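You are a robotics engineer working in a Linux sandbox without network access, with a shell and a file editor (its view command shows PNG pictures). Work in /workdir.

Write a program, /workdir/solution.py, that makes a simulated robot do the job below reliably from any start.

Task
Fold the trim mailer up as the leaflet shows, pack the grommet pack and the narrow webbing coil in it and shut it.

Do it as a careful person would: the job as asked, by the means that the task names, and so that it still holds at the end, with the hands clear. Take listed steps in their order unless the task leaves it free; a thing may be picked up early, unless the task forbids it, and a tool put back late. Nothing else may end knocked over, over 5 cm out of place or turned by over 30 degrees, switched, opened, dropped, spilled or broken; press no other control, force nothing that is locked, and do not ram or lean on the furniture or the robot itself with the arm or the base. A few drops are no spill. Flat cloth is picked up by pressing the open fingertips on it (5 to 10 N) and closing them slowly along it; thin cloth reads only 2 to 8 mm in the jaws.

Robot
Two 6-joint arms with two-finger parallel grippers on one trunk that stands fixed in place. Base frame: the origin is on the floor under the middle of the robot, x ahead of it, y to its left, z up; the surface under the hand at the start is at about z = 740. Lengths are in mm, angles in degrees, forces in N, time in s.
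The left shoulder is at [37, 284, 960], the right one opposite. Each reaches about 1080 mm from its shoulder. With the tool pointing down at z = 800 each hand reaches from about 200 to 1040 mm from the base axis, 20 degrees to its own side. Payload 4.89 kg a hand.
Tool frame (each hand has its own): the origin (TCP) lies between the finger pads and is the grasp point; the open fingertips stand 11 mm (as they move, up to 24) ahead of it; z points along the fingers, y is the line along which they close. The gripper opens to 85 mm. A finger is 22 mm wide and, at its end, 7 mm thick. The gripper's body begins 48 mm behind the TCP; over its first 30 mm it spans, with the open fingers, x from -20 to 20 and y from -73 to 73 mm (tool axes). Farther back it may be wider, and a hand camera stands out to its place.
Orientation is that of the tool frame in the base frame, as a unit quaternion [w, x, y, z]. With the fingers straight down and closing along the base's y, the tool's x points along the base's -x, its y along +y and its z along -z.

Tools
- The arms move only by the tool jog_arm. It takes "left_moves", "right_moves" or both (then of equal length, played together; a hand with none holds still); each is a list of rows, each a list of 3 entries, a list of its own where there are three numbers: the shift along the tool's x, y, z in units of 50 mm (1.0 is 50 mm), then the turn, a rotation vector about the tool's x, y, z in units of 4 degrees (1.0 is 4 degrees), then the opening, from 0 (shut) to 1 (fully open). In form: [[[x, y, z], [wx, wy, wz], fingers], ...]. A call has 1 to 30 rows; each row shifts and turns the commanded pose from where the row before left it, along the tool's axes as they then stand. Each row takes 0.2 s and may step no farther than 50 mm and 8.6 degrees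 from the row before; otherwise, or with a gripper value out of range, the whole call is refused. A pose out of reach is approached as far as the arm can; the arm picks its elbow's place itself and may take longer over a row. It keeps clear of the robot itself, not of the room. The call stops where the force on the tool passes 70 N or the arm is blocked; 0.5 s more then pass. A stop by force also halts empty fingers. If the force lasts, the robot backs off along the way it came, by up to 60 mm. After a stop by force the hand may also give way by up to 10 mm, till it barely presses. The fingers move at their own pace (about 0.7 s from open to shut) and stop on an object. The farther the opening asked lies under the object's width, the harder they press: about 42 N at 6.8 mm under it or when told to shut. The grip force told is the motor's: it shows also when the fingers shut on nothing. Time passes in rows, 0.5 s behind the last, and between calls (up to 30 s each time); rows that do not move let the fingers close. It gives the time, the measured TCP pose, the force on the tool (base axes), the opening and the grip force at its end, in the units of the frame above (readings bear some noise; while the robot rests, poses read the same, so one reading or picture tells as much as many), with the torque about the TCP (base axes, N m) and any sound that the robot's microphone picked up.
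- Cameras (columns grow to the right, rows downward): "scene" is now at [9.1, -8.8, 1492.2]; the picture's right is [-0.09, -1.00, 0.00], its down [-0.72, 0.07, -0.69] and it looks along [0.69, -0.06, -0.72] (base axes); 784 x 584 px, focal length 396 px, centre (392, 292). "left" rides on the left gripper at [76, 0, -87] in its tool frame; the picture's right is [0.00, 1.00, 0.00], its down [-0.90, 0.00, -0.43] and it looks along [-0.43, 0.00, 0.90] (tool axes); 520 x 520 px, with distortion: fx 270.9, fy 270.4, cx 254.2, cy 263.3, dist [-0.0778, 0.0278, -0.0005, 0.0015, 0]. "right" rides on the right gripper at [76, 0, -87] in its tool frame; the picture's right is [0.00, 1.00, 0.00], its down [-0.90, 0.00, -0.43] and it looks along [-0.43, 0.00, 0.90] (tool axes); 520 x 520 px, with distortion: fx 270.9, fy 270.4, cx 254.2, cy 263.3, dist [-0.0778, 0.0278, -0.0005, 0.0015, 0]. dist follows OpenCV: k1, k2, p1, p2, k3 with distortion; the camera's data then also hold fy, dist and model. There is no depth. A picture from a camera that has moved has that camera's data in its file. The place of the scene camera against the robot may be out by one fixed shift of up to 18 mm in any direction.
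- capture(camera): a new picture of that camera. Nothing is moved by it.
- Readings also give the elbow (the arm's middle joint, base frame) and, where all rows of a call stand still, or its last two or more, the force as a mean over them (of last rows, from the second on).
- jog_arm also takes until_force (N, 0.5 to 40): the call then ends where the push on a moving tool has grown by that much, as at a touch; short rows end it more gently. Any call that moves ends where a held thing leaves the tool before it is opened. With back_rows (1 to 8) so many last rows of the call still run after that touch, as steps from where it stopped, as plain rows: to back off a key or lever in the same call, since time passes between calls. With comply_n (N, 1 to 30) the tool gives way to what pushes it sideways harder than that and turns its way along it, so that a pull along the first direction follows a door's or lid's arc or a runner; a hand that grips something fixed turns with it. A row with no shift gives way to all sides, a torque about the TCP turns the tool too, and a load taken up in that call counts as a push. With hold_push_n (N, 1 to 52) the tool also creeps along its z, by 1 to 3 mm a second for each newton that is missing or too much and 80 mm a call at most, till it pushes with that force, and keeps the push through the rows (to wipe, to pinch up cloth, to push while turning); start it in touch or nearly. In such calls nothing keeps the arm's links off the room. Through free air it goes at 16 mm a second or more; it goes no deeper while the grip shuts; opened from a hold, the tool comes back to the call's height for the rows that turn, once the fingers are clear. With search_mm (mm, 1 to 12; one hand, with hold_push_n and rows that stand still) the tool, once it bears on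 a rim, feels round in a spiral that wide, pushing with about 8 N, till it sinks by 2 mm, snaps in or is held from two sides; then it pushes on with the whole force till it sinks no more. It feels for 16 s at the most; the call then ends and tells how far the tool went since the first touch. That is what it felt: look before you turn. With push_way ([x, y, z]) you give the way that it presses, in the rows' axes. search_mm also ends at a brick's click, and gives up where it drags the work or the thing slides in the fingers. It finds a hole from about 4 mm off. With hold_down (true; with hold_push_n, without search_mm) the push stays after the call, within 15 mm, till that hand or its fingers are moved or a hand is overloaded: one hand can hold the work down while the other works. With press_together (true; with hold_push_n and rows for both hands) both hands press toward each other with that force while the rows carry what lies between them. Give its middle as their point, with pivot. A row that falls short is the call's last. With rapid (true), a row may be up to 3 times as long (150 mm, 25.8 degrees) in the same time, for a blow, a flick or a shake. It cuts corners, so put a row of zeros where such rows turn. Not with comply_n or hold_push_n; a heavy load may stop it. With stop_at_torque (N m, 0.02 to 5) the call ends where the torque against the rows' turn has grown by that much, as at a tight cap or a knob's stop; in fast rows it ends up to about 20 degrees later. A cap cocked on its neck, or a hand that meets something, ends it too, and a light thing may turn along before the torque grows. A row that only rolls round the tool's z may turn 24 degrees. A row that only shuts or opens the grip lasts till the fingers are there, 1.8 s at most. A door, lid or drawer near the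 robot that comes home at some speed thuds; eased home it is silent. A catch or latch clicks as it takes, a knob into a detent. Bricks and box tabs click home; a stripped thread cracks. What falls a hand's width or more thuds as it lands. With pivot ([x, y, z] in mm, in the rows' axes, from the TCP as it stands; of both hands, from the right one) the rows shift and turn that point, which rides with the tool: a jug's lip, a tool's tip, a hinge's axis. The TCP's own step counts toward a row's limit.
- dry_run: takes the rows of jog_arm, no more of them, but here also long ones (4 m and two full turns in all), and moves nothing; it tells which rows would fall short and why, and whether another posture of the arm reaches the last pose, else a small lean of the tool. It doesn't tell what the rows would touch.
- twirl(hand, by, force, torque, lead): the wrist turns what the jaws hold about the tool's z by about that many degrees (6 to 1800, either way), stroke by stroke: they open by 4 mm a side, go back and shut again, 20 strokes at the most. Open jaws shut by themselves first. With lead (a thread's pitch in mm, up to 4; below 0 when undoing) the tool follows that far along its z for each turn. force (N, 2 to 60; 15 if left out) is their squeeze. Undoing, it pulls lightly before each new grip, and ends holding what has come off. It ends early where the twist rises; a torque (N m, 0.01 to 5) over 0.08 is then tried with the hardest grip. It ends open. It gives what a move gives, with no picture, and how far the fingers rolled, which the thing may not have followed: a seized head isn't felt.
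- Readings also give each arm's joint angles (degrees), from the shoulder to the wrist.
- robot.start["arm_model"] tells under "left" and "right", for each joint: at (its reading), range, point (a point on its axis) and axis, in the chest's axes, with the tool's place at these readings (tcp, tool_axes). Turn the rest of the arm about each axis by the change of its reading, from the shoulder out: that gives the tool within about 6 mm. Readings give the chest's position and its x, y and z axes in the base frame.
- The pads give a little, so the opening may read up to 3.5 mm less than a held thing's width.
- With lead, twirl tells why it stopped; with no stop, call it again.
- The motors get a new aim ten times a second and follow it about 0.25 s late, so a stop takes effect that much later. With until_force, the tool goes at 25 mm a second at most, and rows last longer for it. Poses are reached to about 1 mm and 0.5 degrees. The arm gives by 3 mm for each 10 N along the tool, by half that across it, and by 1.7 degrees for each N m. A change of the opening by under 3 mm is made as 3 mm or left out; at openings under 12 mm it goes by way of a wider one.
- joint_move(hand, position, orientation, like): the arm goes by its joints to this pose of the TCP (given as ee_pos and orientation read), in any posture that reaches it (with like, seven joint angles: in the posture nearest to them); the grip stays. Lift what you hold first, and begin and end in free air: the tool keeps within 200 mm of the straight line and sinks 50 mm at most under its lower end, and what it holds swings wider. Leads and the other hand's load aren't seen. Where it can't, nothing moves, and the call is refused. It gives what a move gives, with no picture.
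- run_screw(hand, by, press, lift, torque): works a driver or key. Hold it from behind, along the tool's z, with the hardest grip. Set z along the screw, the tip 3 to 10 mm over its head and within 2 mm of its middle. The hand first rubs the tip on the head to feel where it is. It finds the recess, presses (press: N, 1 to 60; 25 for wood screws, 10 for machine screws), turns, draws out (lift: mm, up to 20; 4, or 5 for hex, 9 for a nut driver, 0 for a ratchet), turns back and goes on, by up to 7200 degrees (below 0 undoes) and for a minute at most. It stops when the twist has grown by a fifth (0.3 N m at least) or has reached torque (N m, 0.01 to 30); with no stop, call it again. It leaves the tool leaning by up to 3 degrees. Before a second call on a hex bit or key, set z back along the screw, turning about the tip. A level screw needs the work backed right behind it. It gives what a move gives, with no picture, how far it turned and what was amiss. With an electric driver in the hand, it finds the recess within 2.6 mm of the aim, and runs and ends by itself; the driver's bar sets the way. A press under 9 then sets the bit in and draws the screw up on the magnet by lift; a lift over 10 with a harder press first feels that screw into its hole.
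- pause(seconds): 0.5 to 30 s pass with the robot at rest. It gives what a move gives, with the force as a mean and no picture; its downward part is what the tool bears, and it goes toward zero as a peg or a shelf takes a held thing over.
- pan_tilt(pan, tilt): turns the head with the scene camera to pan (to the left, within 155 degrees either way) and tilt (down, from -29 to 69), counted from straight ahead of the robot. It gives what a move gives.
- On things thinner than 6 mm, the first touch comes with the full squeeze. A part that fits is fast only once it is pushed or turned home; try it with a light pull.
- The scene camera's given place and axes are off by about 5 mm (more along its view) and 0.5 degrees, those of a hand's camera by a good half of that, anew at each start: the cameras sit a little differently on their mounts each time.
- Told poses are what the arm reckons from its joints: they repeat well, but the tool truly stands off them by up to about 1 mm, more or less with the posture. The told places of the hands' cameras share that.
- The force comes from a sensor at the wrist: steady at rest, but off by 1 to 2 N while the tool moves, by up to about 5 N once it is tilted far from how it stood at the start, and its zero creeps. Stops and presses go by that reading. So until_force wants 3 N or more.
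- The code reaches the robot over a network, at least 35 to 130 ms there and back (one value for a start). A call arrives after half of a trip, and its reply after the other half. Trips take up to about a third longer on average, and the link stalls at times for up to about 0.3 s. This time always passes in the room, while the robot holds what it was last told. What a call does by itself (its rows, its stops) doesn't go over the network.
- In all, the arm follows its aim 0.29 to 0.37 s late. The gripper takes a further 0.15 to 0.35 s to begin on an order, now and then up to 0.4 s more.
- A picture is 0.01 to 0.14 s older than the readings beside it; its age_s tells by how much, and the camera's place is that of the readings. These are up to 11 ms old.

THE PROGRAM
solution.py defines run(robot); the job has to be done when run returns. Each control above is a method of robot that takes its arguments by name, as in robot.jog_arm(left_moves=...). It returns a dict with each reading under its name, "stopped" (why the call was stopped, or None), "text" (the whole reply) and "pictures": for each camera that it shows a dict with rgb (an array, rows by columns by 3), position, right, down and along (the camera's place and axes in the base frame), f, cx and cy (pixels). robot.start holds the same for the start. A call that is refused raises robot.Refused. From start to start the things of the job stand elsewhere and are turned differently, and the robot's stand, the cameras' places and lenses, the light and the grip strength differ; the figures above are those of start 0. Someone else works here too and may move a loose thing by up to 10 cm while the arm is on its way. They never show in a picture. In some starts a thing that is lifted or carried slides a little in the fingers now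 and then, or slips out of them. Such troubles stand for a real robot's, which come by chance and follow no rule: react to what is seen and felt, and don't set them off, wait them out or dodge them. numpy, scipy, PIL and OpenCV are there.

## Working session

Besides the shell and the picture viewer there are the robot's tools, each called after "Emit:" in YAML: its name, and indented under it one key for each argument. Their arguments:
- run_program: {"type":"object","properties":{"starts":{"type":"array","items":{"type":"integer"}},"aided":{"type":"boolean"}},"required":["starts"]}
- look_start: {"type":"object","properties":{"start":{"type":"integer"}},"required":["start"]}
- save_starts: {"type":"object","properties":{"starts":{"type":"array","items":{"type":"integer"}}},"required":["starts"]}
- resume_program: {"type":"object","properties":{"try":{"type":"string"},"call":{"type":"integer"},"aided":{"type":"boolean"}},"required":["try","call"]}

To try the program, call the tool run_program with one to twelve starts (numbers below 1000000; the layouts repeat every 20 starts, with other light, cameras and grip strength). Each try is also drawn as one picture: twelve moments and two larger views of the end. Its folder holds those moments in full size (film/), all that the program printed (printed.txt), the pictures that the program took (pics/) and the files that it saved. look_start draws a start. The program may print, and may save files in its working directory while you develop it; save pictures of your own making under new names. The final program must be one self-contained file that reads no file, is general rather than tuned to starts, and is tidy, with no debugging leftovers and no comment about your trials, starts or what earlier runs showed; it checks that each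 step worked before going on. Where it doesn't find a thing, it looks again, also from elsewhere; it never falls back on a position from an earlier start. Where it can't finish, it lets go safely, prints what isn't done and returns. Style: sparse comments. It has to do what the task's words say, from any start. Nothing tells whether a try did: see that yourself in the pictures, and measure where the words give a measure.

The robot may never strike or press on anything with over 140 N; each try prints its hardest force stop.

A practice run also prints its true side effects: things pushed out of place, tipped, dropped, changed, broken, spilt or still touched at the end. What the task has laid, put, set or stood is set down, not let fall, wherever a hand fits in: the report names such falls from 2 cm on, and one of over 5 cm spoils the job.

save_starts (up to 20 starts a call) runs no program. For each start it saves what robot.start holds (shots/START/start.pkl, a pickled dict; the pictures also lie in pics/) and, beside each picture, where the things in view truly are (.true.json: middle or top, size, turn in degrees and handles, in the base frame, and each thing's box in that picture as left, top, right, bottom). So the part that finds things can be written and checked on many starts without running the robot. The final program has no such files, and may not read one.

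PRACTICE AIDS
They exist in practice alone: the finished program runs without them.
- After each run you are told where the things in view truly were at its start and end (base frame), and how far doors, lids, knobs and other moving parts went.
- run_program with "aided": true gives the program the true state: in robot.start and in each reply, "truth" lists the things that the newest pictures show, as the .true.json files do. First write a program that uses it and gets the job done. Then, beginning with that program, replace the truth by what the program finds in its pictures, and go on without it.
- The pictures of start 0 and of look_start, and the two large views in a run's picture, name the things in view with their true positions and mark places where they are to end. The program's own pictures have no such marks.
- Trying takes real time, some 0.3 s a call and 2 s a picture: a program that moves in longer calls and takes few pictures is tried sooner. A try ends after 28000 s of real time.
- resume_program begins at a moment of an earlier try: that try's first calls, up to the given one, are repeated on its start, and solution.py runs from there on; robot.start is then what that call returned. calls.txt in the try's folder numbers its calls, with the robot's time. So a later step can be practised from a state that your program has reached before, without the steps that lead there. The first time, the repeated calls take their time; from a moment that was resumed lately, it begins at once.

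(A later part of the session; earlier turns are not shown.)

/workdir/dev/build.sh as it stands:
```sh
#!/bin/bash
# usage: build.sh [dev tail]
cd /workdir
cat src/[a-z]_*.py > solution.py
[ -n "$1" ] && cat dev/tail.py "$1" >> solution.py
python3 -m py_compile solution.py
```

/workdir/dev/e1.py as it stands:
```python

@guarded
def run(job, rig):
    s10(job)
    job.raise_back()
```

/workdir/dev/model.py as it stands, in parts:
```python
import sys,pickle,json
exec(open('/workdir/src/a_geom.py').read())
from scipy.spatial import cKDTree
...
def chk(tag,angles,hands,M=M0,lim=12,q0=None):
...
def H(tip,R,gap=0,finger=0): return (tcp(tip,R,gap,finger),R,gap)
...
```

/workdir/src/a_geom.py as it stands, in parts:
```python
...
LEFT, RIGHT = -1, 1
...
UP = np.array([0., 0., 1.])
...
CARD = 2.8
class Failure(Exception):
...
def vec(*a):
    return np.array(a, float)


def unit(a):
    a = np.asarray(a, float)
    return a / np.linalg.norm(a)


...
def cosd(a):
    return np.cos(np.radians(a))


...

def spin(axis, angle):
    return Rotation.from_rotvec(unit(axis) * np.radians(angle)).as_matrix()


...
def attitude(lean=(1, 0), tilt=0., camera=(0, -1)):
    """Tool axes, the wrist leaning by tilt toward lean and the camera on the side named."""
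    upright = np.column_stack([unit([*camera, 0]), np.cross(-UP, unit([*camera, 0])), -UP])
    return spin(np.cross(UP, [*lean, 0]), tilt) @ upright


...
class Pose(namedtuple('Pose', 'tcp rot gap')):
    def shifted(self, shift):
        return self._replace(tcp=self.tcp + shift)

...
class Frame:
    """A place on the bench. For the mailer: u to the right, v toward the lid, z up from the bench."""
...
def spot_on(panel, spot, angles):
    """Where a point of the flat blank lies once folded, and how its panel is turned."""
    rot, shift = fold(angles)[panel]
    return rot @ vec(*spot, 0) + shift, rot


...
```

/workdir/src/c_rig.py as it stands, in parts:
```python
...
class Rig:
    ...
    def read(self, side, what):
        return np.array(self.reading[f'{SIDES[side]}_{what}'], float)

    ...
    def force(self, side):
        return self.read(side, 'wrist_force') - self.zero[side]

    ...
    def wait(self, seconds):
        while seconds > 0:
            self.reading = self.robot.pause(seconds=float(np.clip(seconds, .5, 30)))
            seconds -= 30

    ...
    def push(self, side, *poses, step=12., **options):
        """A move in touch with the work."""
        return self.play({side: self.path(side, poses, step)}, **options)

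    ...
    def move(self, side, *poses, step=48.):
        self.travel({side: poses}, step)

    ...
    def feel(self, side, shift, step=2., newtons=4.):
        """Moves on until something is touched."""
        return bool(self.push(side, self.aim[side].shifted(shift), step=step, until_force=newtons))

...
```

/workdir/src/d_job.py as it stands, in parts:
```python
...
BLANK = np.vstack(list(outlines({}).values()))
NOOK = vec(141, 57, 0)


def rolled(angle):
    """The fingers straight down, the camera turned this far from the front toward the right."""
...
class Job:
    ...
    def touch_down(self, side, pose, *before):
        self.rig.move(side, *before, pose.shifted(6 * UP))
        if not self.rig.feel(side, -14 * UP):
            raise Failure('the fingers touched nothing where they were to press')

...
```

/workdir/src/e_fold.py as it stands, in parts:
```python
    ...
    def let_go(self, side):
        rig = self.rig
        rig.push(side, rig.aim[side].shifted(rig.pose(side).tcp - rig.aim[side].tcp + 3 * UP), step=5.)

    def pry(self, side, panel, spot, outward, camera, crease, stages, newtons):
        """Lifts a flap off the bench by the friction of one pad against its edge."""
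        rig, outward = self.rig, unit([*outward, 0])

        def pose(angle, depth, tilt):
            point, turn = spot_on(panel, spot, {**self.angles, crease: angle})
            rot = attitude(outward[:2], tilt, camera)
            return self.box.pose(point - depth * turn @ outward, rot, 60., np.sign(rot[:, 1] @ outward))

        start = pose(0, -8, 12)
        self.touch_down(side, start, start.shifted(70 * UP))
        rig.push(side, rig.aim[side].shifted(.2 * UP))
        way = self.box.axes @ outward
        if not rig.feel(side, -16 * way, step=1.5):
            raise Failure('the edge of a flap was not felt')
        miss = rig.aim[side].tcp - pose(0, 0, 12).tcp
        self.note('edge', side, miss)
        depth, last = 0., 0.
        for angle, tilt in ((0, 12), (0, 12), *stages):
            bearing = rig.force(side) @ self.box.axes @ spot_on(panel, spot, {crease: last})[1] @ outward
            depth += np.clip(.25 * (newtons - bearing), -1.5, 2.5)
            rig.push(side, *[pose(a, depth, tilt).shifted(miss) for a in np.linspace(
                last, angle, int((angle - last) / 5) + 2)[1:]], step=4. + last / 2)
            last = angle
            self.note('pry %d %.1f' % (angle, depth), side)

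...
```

Emit:
resume_program:
  try: "016_start10"
  call: 14
  aided: true

```text
start 10: the program crashed; ended at 64 s after 29 calls; force stops 0; side effects: to box is still touched; picture: runs/017_start10/film.png
truly, at the start (base frame, mm): trim mailer middle [726.0, 7.0, 741.0], turned -100.0 degrees; grommet pack middle [918.0, -275.0, 748.0], turned -109.0 degrees; trim mailer inside top [730.0, 6.0, 743.0], turned -100.0 degrees; narrow webbing coil middle [861.0, 225.0, 748.0], turned -125.0 degrees; trim mailer left inner wall middle [757.0, 191.0, 741.0], turned to 0.0 degrees (shut 90.0, open 0.0); trim mailer left wall top middle [752.0, 159.0, 741.0], turned to 0.0 degrees (shut 90.0, open 0.0); trim mailer left front ear middle [662.0, 134.0, 741.0], turned to -0.0 degrees (shut 90.0, open 0.0); trim mailer left outer wall middle [746.0, 128.0, 741.0], turned to -0.0 degrees (shut 90.0, open 0.0); trim mailer left back ear middle [828.0, 106.0, 741.0], turned to 0.0 degrees (shut 90.0, open 0.0); trim mailer right inner wall middle [695.0, -177.0, 741.0], turned to 0.0 degrees (shut 90.0, open 0.0); trim mailer front wall middle [642.0, 21.0, 741.0], turned to 0.0 degrees (shut 90.0, open 0.0); trim mailer right wall top middle [700.0, -146.0, 741.0], turned to 0.0 degrees (shut 90.0, open 0.0); trim mailer right outer wall middle [705.0, -114.0, 741.0], turned to -0.0 degrees (shut 90.0, open 0.0); trim mailer left lid wing middle [911.0, 80.0, 741.0], turned to 0.0 degrees (shut 90.0, open 0.0); trim mailer right front ear middle [624.0, -92.0, 741.0], turned to -0.0 degrees (shut 90.0, open 0.0); trim mailer back wall middle [810.0, -8.0, 741.0], turned to -0.0 degrees (shut 90.0, open 0.0)
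truly, at the end (base frame, mm): trim mailer middle [640.0, 4.0, 741.0], turned -87.0 degrees; grommet pack middle [918.0, -275.0, 748.0], turned -109.0 degrees; trim mailer inside top [644.0, 4.0, 743.0], turned -87.0 degrees; narrow webbing coil middle [861.0, 225.0, 748.0], turned -125.0 degrees; trim mailer front wall middle [555.0, 0.0, 742.0], turned to 0.8 degrees (shut 90.0, open 0.0); trim mailer right outer wall middle [647.0, -118.0, 742.0], turned to 0.1 degrees (shut 90.0, open 0.0); trim mailer right wall top middle [648.0, -150.0, 742.0], turned to 0.0 degrees (shut 90.0, open 0.0); trim mailer right front ear middle [562.0, -115.0, 742.0], turned to 0.1 degrees (shut 90.0, open 0.0); trim mailer right inner wall middle [650.0, -182.0, 742.0], turned to 0.0 degrees (shut 90.0, open 0.0); trim mailer left front ear middle [550.0, 115.0, 742.0], turned to 0.2 degrees (shut 90.0, open 0.0); trim mailer right back ear middle [730.0, -106.0, 746.0], turned to 0.2 degrees (shut 90.0, open 0.0); trim mailer back wall middle [726.0, 9.0, 746.0], turned to 8.5 degrees (shut 90.0, open 0.0); trim mailer left outer wall middle [634.0, 127.0, 742.0], turned to 0.3 degrees (shut 90.0, open 0.0); trim mailer left wall top middle [632.0, 159.0, 742.0], turned to -0.0 degrees (shut 90.0, open 0.0); trim mailer left back ear middle [718.0, 123.0, 746.0], turned to 0.1 degrees (shut 90.0, open 0.0); trim mailer right lid wing middle [812.0, -89.0, 770.0], turned to 22.7 degrees (shut 90.0, open 0.0)
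truly, parts that move: trim mailer left inner wall turns from 90 (shut) to 0 (open) degrees: 0 at the start, 0 to 0 on the way, 0 at the end; trim mailer left wall top turns from 90 (shut) to 0 (open) degrees: 0 at the start, 0 to 0 on the way, -0 at the end; trim mailer left front ear turns from 90 (shut) to 0 (open) degrees: -0 at the start, -0 to 0.2 on the way, 0.2 at the end; trim mailer left outer wall turns from 90 (shut) to 0 (open) degrees: -0 at the start, -0 to 0.3 on the way, 0.3 at the end; trim mailer left back ear turns from 90 (shut) to 0 (open) degrees: 0 at the start, 0 to 0.1 on the way, 0.1 at the end; trim mailer right inner wall turns from 90 (shut) to 0 (open) degrees: 0 at the start, 0 to 0 on the way, 0 at the end; trim mailer front wall turns from 90 (shut) to 0 (open) degrees: 0 at the start, 0 to 0.8 on the way, 0.8 at the end; trim mailer right wall top turns from 90 (shut) to 0 (open) degrees: 0 at the start, 0 to 0 on the way, 0 at the end
1) R(-0,0,0)   
 35.6 edge [-0.  -0.4 -0.6] |  | 639,1 y-90 | L(0,-4,32) R(0,3,1) [101.7 178.8   7.1]  stopped in row 8 (right hand): the force on the to
 36.5 pry 0 1.0 |  | 639,1 y-90 | L(-0,-4,32) R(-0,5,0) [101.7 178.6   7.1]  
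 37.4 pry 0 1.6 |  | 639,1 y-90 | L(-0,-4,32) R(-0,5,0) [101.8 178.6   7.1]  
 38.3 pry 1 2.1 |  | 639,1 y-90 | L(0,-4,32) R(2,5,-0) [101.8 178.6  11.1]  
 39.3 pry 3 2.5 | B=2 lid=2 | 639,1 y-90 | L(-1,-4,32) R(2,7,-0) [101.7 177.8  14.8]  
 40.2 pry 5 2.6 | B=3 lid=3 Rlidwg=2 | 639,1 y-90 | L(-1,-4,32) R(2,7,-0) [101.6 177.4  19.5]  
 41.1 pry 7 2.6 | B=4 lid=4 Rlidwg=3 | 639,1 y-90 | L(-0,-4,32) R(2,7,-0) [101.6 176.9  26.2]  
 42.0 pry 10 2.7 | B=6 lid=6 Rlidwg=4 | 639,1 y-90 | L(-0,-4,32) R(2,5,-0) [101.7 175.4  34.5]  
 42.9 pry 14 3.1 | B=8 lid=7 Rlidwg=5 | 639,1 y-90 | L(-0,-4,32) R(2,6,-0) [101.6 173.3  42.8]  
 43.8 pry 18 3.4 | B=10 lid=10 Rlidwg=6 | 639,1 y-90 | L(-0,-4,32) R(2,6,0) [101.6 170.3  52.8]  
 45.0 pry 23 3.8 | B=14 lid=12 Rlidwg=6 | 639,1 y-90 | L(-0,-4,32) R(2,6,0) [101.5 165.8  64.6]  
 46.1 pry 30 4.1 | B=19 lid=15 Rlidwg=8 | 639,1 y-90 | L(-0,-4,32) R(1,6,1) [101.6 157.4  81.1]  
 47.4 pry 40 4.4 | B=28 lid=15 Rlidwg=8 | 639,1 y-90 | L(-0,-4,32) R(1,6,2) [101.5 143.2 102.3]  
 48.8 pry 52 4.6 | B=36 lid=21 Rlidwg=8 | 639,1 y-90 | L(-0,-4,31) R(2,5,3) [101.5 120.8 123.3]  
 50.1 off | B=9 | 639,1 y-90 | L(-0,-4,32) R(-0,-0,-0)   
 53.2 outside | B=9 lid=3 | 639,1 y-90 | L(0,-3,31) R(0,0,0)   
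 54.9 under | B=15 lid=5 Rlidwg=8 | 640,4 y-88 | L(-4,-2,30) R(6,-0,-1)   
 56.9 back 50 | B=34 lid=11 Rlidwg=36 | 640,4 y-87 | L(-4,-0,32) R(1,1,-3) [103.7 139.1  72.6]  
 59.7 back 90 | B=8 Rlidwg=23 | 640,4 y-87 | L(-4,-0,31) R(-0,-0,-0) [103.6  69.4 109.3]  
 61.6 back 125 | B=8 Rlidwg=23 | 640,4 y-87 | L(-4,0,31) R(0,-0,-0) [103.2   4.4  97. ]  
 63.6 back 136 | B=8 Rlidwg=23 | 640,4 y-87 | L(-4,0,31) R(-0,0,-0) [103.3 -12.7  85.2]  
Traceback (most recent call last):
  File "solution.py", line 738, in run
    try: f(job, job.rig)
         ~^^^^^^^^^^^^^^
  File "solution.py", line 747, in run
    job.raise_back()
    ~~~~~~~~~~~~~~^^
  File "solution.py", line 702, in raise_back
    assert rig.force(RIGHT) @ rig.force(RIGHT) > 2
           ^^^^^^^^^^^^^^^^^^^^^^^^^^^^^^^^^^^^^^^
AssertionError
```

```bash
cd /workdir; python3 - <<'E'
s=open('src/e_fold.py').read()
i=s.index("    def pry(")
s=s[:i]+'''    def at_edge(self, flap, angle, rot, overlap=0., depth=0.):
        """The pose whose outer pad lies behind the flap's free edge, reaching overlap past it."""
        point, turn = spot_on(flap.panel, flap.spot, {**self.angles, flap.crease: angle})
        outward, inner = turn @ unit([*flap.outward, 0]), turn[:, 2]
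        tip = point - depth * outward - inner * min(overlap / 5, CARD / 2)
        tip = tip + overlap * (rot[:, 2] if rot[:, 2] @ inner < 0 else -outward)
        return self.box.pose(tip, rot, flap.gap, np.sign(rot[:2, 1] @ flap.outward))

    def pry(self, side, flap, rot, stages, newtons):
        """Lifts a flap off the bench by the friction of one pad against its edge."""
        rig, outward = self.rig, unit([*flap.outward, 0])
        start = self.at_edge(flap, 0, rot, depth=-8)
        self.touch_down(side, start, start.shifted(70 * UP))
        if not rig.feel(side, self.box.axes @ (-16 * outward + .2 * UP), step=1.5):
            raise Failure('the edge of a flap was not felt')
        miss = rig.aim[side].tcp - self.at_edge(flap, 0, rot).tcp
        self.note('edge', side, miss)
        depth, last = 0., 0.
        for angle in (0, *stages):
            turn = spot_on(flap.panel, flap.spot, {flap.crease: last})[1]
            bearing = rig.force(side) @ self.box.axes @ turn @ outward
            depth += np.clip(.3 * (newtons * cosd(2 * last) - bearing), -1., 2.)
            rig.push(side, *[self.at_edge(flap, a, rot, depth=depth).shifted(miss)
                             for a in sweep(last, angle, 5)], step=4. + last / 2)
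            last = angle
            self.note('pry %d %.1f' % (angle, depth), side)

    def raise_back(self):
        rig, flap = self.rig, Flap(('wing', RIGHT), (111, 206.4), (.33, .94), 'back', 60.)
        self.hold(LEFT, (10, -36), attitude((0, -1), 55), over=60.)
        self.note('held')
        self.pry(RIGHT, flap, attitude(flap.outward, 12, (.94, -.33)), (2, 4.5, 8, 13, 20, 30, 45), 7.)

        def pose(angle):
            t = np.clip((angle - 45) / 35, 0, 1)
            rot = attitude((.33 + .6 * t, .94), 12 + 3 * t, (.94, -.33 * (1 - t)))
            return self.at_edge(flap._replace(outward=(.33 * (1 - t), .94)), angle, rot, 22 * t, 4 * (1 - t))
        for a0, a1 in ((45, 62), (62, 80), (80, 110), (110, 130), (130, 139)):
            rig.push(RIGHT, *map(pose, sweep(a0, a1, 6)), step=20.)
            self.note('back %d' % a1, RIGHT)
        assert rig.force(RIGHT) @ rig.force(RIGHT) > 2
        for k in range(3):
            rig.wait(30)
            self.note('waited', RIGHT)
            rig.push(RIGHT, *map(pose, sweep(139, 80, 10)), step=30.)
            rig.push(RIGHT, rig.aim[RIGHT].shifted(self.box.axes @ vec(0, 25, 0)), step=30.)
            self.note('rest')
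            if k < 2:
                rig.push(RIGHT, *map(pose, sweep(80, 139, 8)), step=25.)
        rig.move(RIGHT, rig.aim[RIGHT].shifted(self.box.axes @ vec(50, 0, 40)))
        self.let_go(LEFT)
        rig.move(LEFT, rig.aim[LEFT].shifted(self.box.axes @ vec(0, -40, 60)))
        self.note('done')
'''
open('src/e_fold.py','w').write(s)
s=open('src/a_geom.py').read()
s=s.replace("def spin(","""def sweep(start, end, step):
    return np.linspace(start, end, int(abs(end - start) / step - 1e-6) + 2)[1:]


def spin(""")
open('src/a_geom.py','w').write(s)
s=open('src/d_job.py').read()
s=s.replace("NOOK = vec(141, 57, 0)\n","NOOK = vec(141, 57, 0)\n\nFlap = namedtuple('Flap', 'panel spot outward crease gap')\n")
open('src/d_job.py','w').write(s)
E
cat >> dev/model.py <<'E'
def job0():
    g=globals(); src=''.join(open('/workdir/src/'+f).read() for f in sorted(os.listdir('/workdir/src')) if f.endswith('.py') and f[0]>'a' and f[0]!='z'); exec(src,g)
    J=Job.__new__(Job); J.box=Frame([0,0,0],0); J.angles={}; return J
import os
E
cat > dev/p2.py <<'E'
exec(open('/workdir/dev/model.py').read())
self=job0()
hold=H((10,-36,12),attitude((0,-1),55))
flap=Flap(('wing', RIGHT), (111, 206.4), (.33, .94), 'back', 60.)
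def pose(angle):
            t = np.clip((angle - 45) / 35, 0, 1)
            rot = attitude((.33 + .6 * t, .94), 12 + 3 * t, (.94, -.33 * (1 - t)))
            return self.at_edge(flap._replace(outward=(.33 * (1 - t), .94)), angle, rot, 22 * t, 4 * (1 - t))
for a in(45,62,80,100,120,139):
    chk('sw%d'%a,{'back':a-6,'lid':11},{LEFT:hold,RIGHT:pose(a)})
E
python3 dev/p2.py | cut -c1-260; dev/build.sh dev/e1.py
```

```text
sw45 L[base:padL 0, front:padL 8] low camera 3 q[39, 110, 212, 121, 25] | R[wingR:padL -1] low followerL 140 q[12, 56, 96, 84, -59] | hands 175 arms 207
sw62 L[base:padL 0, front:padL 8] low camera 3 q[39, 110, 212, 121, 25] | R[wingR:padL 0] low followerL 155 q[11, 66, 100, 81, -69] | hands 162 arms 213
sw80 L[base:padL 0, front:padL 8] low camera 3 q[39, 110, 212, 121, 25] | R[wingR:padL 0] low followerL 160 q[11, 78, 106, 78, -80] | hands 131 arms 210
sw100 L[base:padL 0, front:padL 8] low camera 3 q[39, 110, 212, 121, 25] | R[wingR:padL -1] low followerL 161 q[11, 87, 109, 78, -80] | hands 98 arms 180
sw120 L[base:padL 0, front:padL 8] low camera 3 q[39, 110, 212, 121, 25] | R[wingR:padL -1] low followerL 146 q[12, 95, 114, 78, -79] | hands 67 arms 146
sw139 L[base:padL 0, front:padL 8, tuck:block 1] low camera 3 q[39, 110, 212, 121, 25] | R[wingR:padL -1] low followerL 119 q[13, 102, 120, 77, -78] | hands 39 arms 113
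```

```bash
cd /workdir; sed -i 's/self.hold(LEFT, (10, -36), attitude((0, -1), 55), over=60.)/self.hold(LEFT, (10, -40), attitude((0, -1), 58), over=60.)/' src/e_fold.py; dev/build.sh dev/e1.py
```

```text
(no output)
```

Emit:
resume_program:
  try: "016_start10"
  call: 14
  aided: true

```text
start 10: the program crashed; ended at 52 s after 21 calls; force stops 0; side effects: to box is still touched; picture: runs/018_start10/film.png
truly, at the start (base frame, mm): trim mailer middle [726.0, 7.0, 741.0], turned -100.0 degrees; grommet pack middle [918.0, -275.0, 748.0], turned -109.0 degrees; trim mailer inside top [730.0, 6.0, 743.0], turned -100.0 degrees; narrow webbing coil middle [861.0, 225.0, 748.0], turned -125.0 degrees; trim mailer left inner wall middle [757.0, 191.0, 741.0], turned to 0.0 degrees (shut 90.0, open 0.0); trim mailer left wall top middle [752.0, 159.0, 741.0], turned to 0.0 degrees (shut 90.0, open 0.0); trim mailer left front ear middle [662.0, 134.0, 741.0], turned to -0.0 degrees (shut 90.0, open 0.0); trim mailer left outer wall middle [746.0, 128.0, 741.0], turned to -0.0 degrees (shut 90.0, open 0.0); trim mailer left back ear middle [828.0, 106.0, 741.0], turned to 0.0 degrees (shut 90.0, open 0.0); trim mailer right inner wall middle [695.0, -177.0, 741.0], turned to 0.0 degrees (shut 90.0, open 0.0); trim mailer front wall middle [642.0, 21.0, 741.0], turned to 0.0 degrees (shut 90.0, open 0.0); trim mailer right wall top middle [700.0, -146.0, 741.0], turned to 0.0 degrees (shut 90.0, open 0.0); trim mailer right outer wall middle [705.0, -114.0, 741.0], turned to -0.0 degrees (shut 90.0, open 0.0); trim mailer left lid wing middle [911.0, 80.0, 741.0], turned to 0.0 degrees (shut 90.0, open 0.0); trim mailer right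 front ear middle [624.0, -92.0, 741.0], turned to -0.0 degrees (shut 90.0, open 0.0); trim mailer back wall middle [810.0, -8.0, 741.0], turned to -0.0 degrees (shut 90.0, open 0.0)
truly, at the end (base frame, mm): trim mailer middle [639.0, 0.0, 741.0], turned -90.0 degrees; grommet pack middle [918.0, -275.0, 748.0], turned -109.0 degrees; trim mailer inside top [643.0, 0.0, 743.0], turned -90.0 degrees; narrow webbing coil middle [861.0, 225.0, 748.0], turned -125.0 degrees; trim mailer front wall middle [554.0, 1.0, 742.0], turned to 0.1 degrees (shut 90.0, open 0.0); trim mailer right front ear middle [554.0, -114.0, 742.0], turned to 0.0 degrees (shut 90.0, open 0.0); trim mailer right outer wall middle [638.0, -122.0, 742.0], turned to 0.0 degrees (shut 90.0, open 0.0); trim mailer left front ear middle [556.0, 116.0, 742.0], turned to 0.0 degrees (shut 90.0, open 0.0); trim mailer right wall top middle [638.0, -154.0, 742.0], turned to 0.0 degrees (shut 90.0, open 0.0); trim mailer right inner wall middle [638.0, -186.0, 742.0], turned to 0.0 degrees (shut 90.0, open 0.0); trim mailer back wall middle [724.0, 0.0, 745.0], turned to 7.6 degrees (shut 90.0, open 0.0); trim mailer left outer wall middle [640.0, 123.0, 742.0], turned to 0.0 degrees (shut 90.0, open 0.0); trim mailer left wall top middle [640.0, 155.0, 742.0], turned to 0.0 degrees (shut 90.0, open 0.0); trim mailer right back ear middle [722.0, -115.0, 745.0], turned to 0.2 degrees (shut 90.0, open 0.0); trim mailer left back ear middle [724.0, 115.0, 745.0], turned to 0.1 degrees (shut 90.0, open 0.0); trim mailer left inner wall middle [640.0, 187.0, 742.0], turned to 0.0 degrees (shut 90.0, open 0.0)
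truly, parts that move: trim mailer left inner wall turns from 90 (shut) to 0 (open) degrees: 0 at the start, 0 to 0 on the way, 0 at the end; trim mailer left wall top turns from 90 (shut) to 0 (open) degrees: 0 at the start, 0 to 0 on the way, 0 at the end; trim mailer left front ear turns from 90 (shut) to 0 (open) degrees: -0 at the start, -0 to -0 on the way, 0 at the end; trim mailer left outer wall turns from 90 (shut) to 0 (open) degrees: -0 at the start, -0 to -0 on the way, 0 at the end; trim mailer left back ear turns from 90 (shut) to 0 (open) degrees: 0 at the start, 0 to 0.1 on the way, 0.1 at the end; trim mailer right inner wall turns from 90 (shut) to 0 (open) degrees: 0 at the start, 0 to 0 on the way, 0 at the end; trim mailer front wall turns from 90 (shut) to 0 (open) degrees: 0 at the start, 0 to 0.1 on the way, 0.1 at the end; trim mailer right wall top turns from 90 (shut) to 0 (open) degrees: 0 at the start, 0 to 0 on the way, 0 at the end
 27.3 borne |  | 639,1 y-90 | L(-2,-4,23) R(-0,0,0) [ 11.1 -39.2  12.2]  
 28.7 held |  | 639,1 y-90 | L(-3,-4,33) R(-0,1,0)   
 34.6 edge [ 0.2 -0.5 -0.2] |  | 639,1 y-90 | L(-3,-4,33) R(0,2,0) [101.9 178.9   7.5]  stopped in row 8 (right hand): the force on the to
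 35.6 pry 0 1.7 |  | 639,1 y-90 | L(-3,-3,33) R(2,4,0) [102.  178.5   7.5]  
 36.7 pry 2 2.4 |  | 639,1 y-90 | L(-3,-3,33) R(2,6,-1) [102.  178.1  12.8]  
 37.8 pry 4 2.7 | B=3 lid=2 Rlidwg=2 | 639,1 y-90 | L(-3,-4,32) R(2,6,-1) [101.8 177.5  19.2]  
 38.9 pry 8 2.9 | B=5 lid=4 Rlidwg=3 | 639,1 y-90 | L(-3,-3,32) R(2,6,-1) [101.7 176.4  28.5]  
 40.0 pry 13 3.1 | B=7 lid=7 Rlidwg=5 | 639,1 y-90 | L(-3,-4,32) R(1,7,0) [101.6 173.8  40.4]  
 41.1 pry 20 3.0 | B=12 lid=11 Rlidwg=5 | 639,1 y-90 | L(-3,-4,33) R(2,6,0) [101.8 168.4  57.8]  
 42.3 pry 30 2.8 | B=19 lid=14 Rlidwg=6 | 639,1 y-90 | L(-3,-4,32) R(2,5,-0) [101.8 157.7  81. ]  
 43.6 pry 45 2.6 | B=34 lid=14 Rlidwg=7 | 639,0 y-90 | L(-3,-3,33) R(2,5,1) [102.  134.1 112.2]  
 45.8 back 62 | B=8 lid=11 | 639,0 y-90 | L(-3,-4,32) R(-0,0,-1) [104.9  95.8 127. ]  
 47.1 back 80 | B=8 | 639,0 y-90 | L(-3,-4,33) R(-0,-0,0) [113.   51.3 132.1]  
 48.9 back 110 | B=8 | 639,0 y-90 | L(-3,-3,32) R(-0,1,-1) [112.9 -14.7 127.4]  
 50.4 back 130 | B=8 | 639,0 y-90 | L(-3,-3,32) R(-0,0,0) [113.  -53.6 105.5]  
 51.5 back 139 | B=8 | 639,0 y-90 | L(-3,-3,32) R(-0,0,-0) [112.7 -68.1  91.5]  
Traceback (most recent call last):
  File "solution.py", line 734, in run
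    try: f(job, job.rig)
         ~^^^^^^^^^^^^^^
  File "solution.py", line 743, in run
    job.raise_back()
    ~~~~~~~~~~~~~~^^
  File "solution.py", line 697, in raise_back
    assert rig.force(RIGHT) @ rig.force(RIGHT) > 2
           ^^^^^^^^^^^^^^^^^^^^^^^^^^^^^^^^^^^^^^^
AssertionError
```

```bash
cd /workdir; ls; ls runs | tail -5; cat dev/build.sh; cat dev/tail.py; cat dev/e1.py; wc -l src/*.py
```

```text
__pycache__
all.png
dev
pics
runs
shots
solution.py
src
start0
z.png
z2.png
014_start10
015_start10
016_start10
017_start10
018_start10
#!/bin/bash
# usage: build.sh [dev tail]
cd /workdir
cat src/[a-z]_*.py > solution.py
[ -n "$1" ] && cat dev/tail.py "$1" >> solution.py
python3 -m py_compile solution.py


import time
np.set_printoptions(suppress=True, precision=1, linewidth=170)
SHORT = {'left': 'L', 'right': 'R', 'front': 'F', 'back': 'B', 'outer': 'o', 'inner': 'i', 'wall': '', 'top': 't', 'ear': 'e', 'lid': 'lid', 'wing': 'wg', 'flap': ''}
def T(rig): return {t['name']: t for t in rig.reading.get('truth') or []}
def tr(rig, tag='', side=None, F=None):
    D = T(rig)
    s = ' '.join(''.join(SHORT.get(w, w) for w in n.split()[2:]) + '=%d' % round(t['now']) for n, t in sorted(D.items()) if 'now' in t and abs(t['now']) > 1.4)
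    m = D.get('trim mailer')
    m = '%s y%d%s' % (','.join('%d' % a for a in m['centre'][:2]), m['yaw'], ' t%d' % m['tilt'] if m['tilt'] else '') if m else ''
    ax = F.axes if F else np.eye(3)
    f = ' '.join('%s(%s)' % ('LR'[k > 0], ','.join('%.0f' % a for a in rig.force(k) @ ax)) for k in SIDES)
    snd = [l for l in rig.reading['text'].split('\n') if 'sound' in l.lower() or 'click' in l.lower()]
    print('%5.1f %s | %s | %s | %s' % (rig.reading['time_s'], tag, s, m, f), (F.local(rig.pose(side).tip()) if F else rig.pose(side).tcp) if side else '', snd or '', rig.reading['stopped'] and rig.reading['stopped'][:50] or '')
def true_frame(rig, z=740.):
    m = T(rig)['trim mailer']
    return Frame([*m['centre'][:2], z], m['yaw'])
Job.note = lambda self, tag='', side=None, *more: tr(self.rig, tag + ''.join(' %s' % m for m in more), side, self.box)
def state(job):
    print('STATE job.box = Frame(%s, %.2f); job.bench = Frame(%s, %.2f); job.level = %s' % (np.round(job.box.origin, 1).tolist(), job.box.yaw, np.round(job.bench.origin, 1).tolist(), job.bench.yaw, {k: round(float(v), 1) for k, v in job.level.items()}), '; job.rig.mounts.update({%s})' % ', '.join('%r: vec(*%s)' % (k, np.round(v, 2).tolist()) for k, v in job.rig.mounts.items() if v.any()))
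def guarded(f):
    def run(robot):
        job = Job(robot)
        try: f(job, job.rig)
        except Failure as e: print('FAILURE', e); job.note('fail')
    return run
def s10(job):
    job.box = Frame([638.9, 0.4, 739.9], -90.30); job.bench = Frame([555.1, 0.0, 739.9], -89.52); job.level = {-1: 740.1, 1: 739.9} ; job.rig.mounts.update({'left': vec(*[0.49, 0.46, 4.65, -0.14, 0.16, 0.29]), 'right': vec(*[1.42, -1.44, 2.16, -0.2, -0.14, -0.12])})

@guarded
def run(job, rig):
    s10(job)
    job.raise_back()
  162 src/a_geom.py
  199 src/b_sight.py
  124 src/c_rig.py
  152 src/d_job.py
   72 src/e_fold.py
  709 total
```

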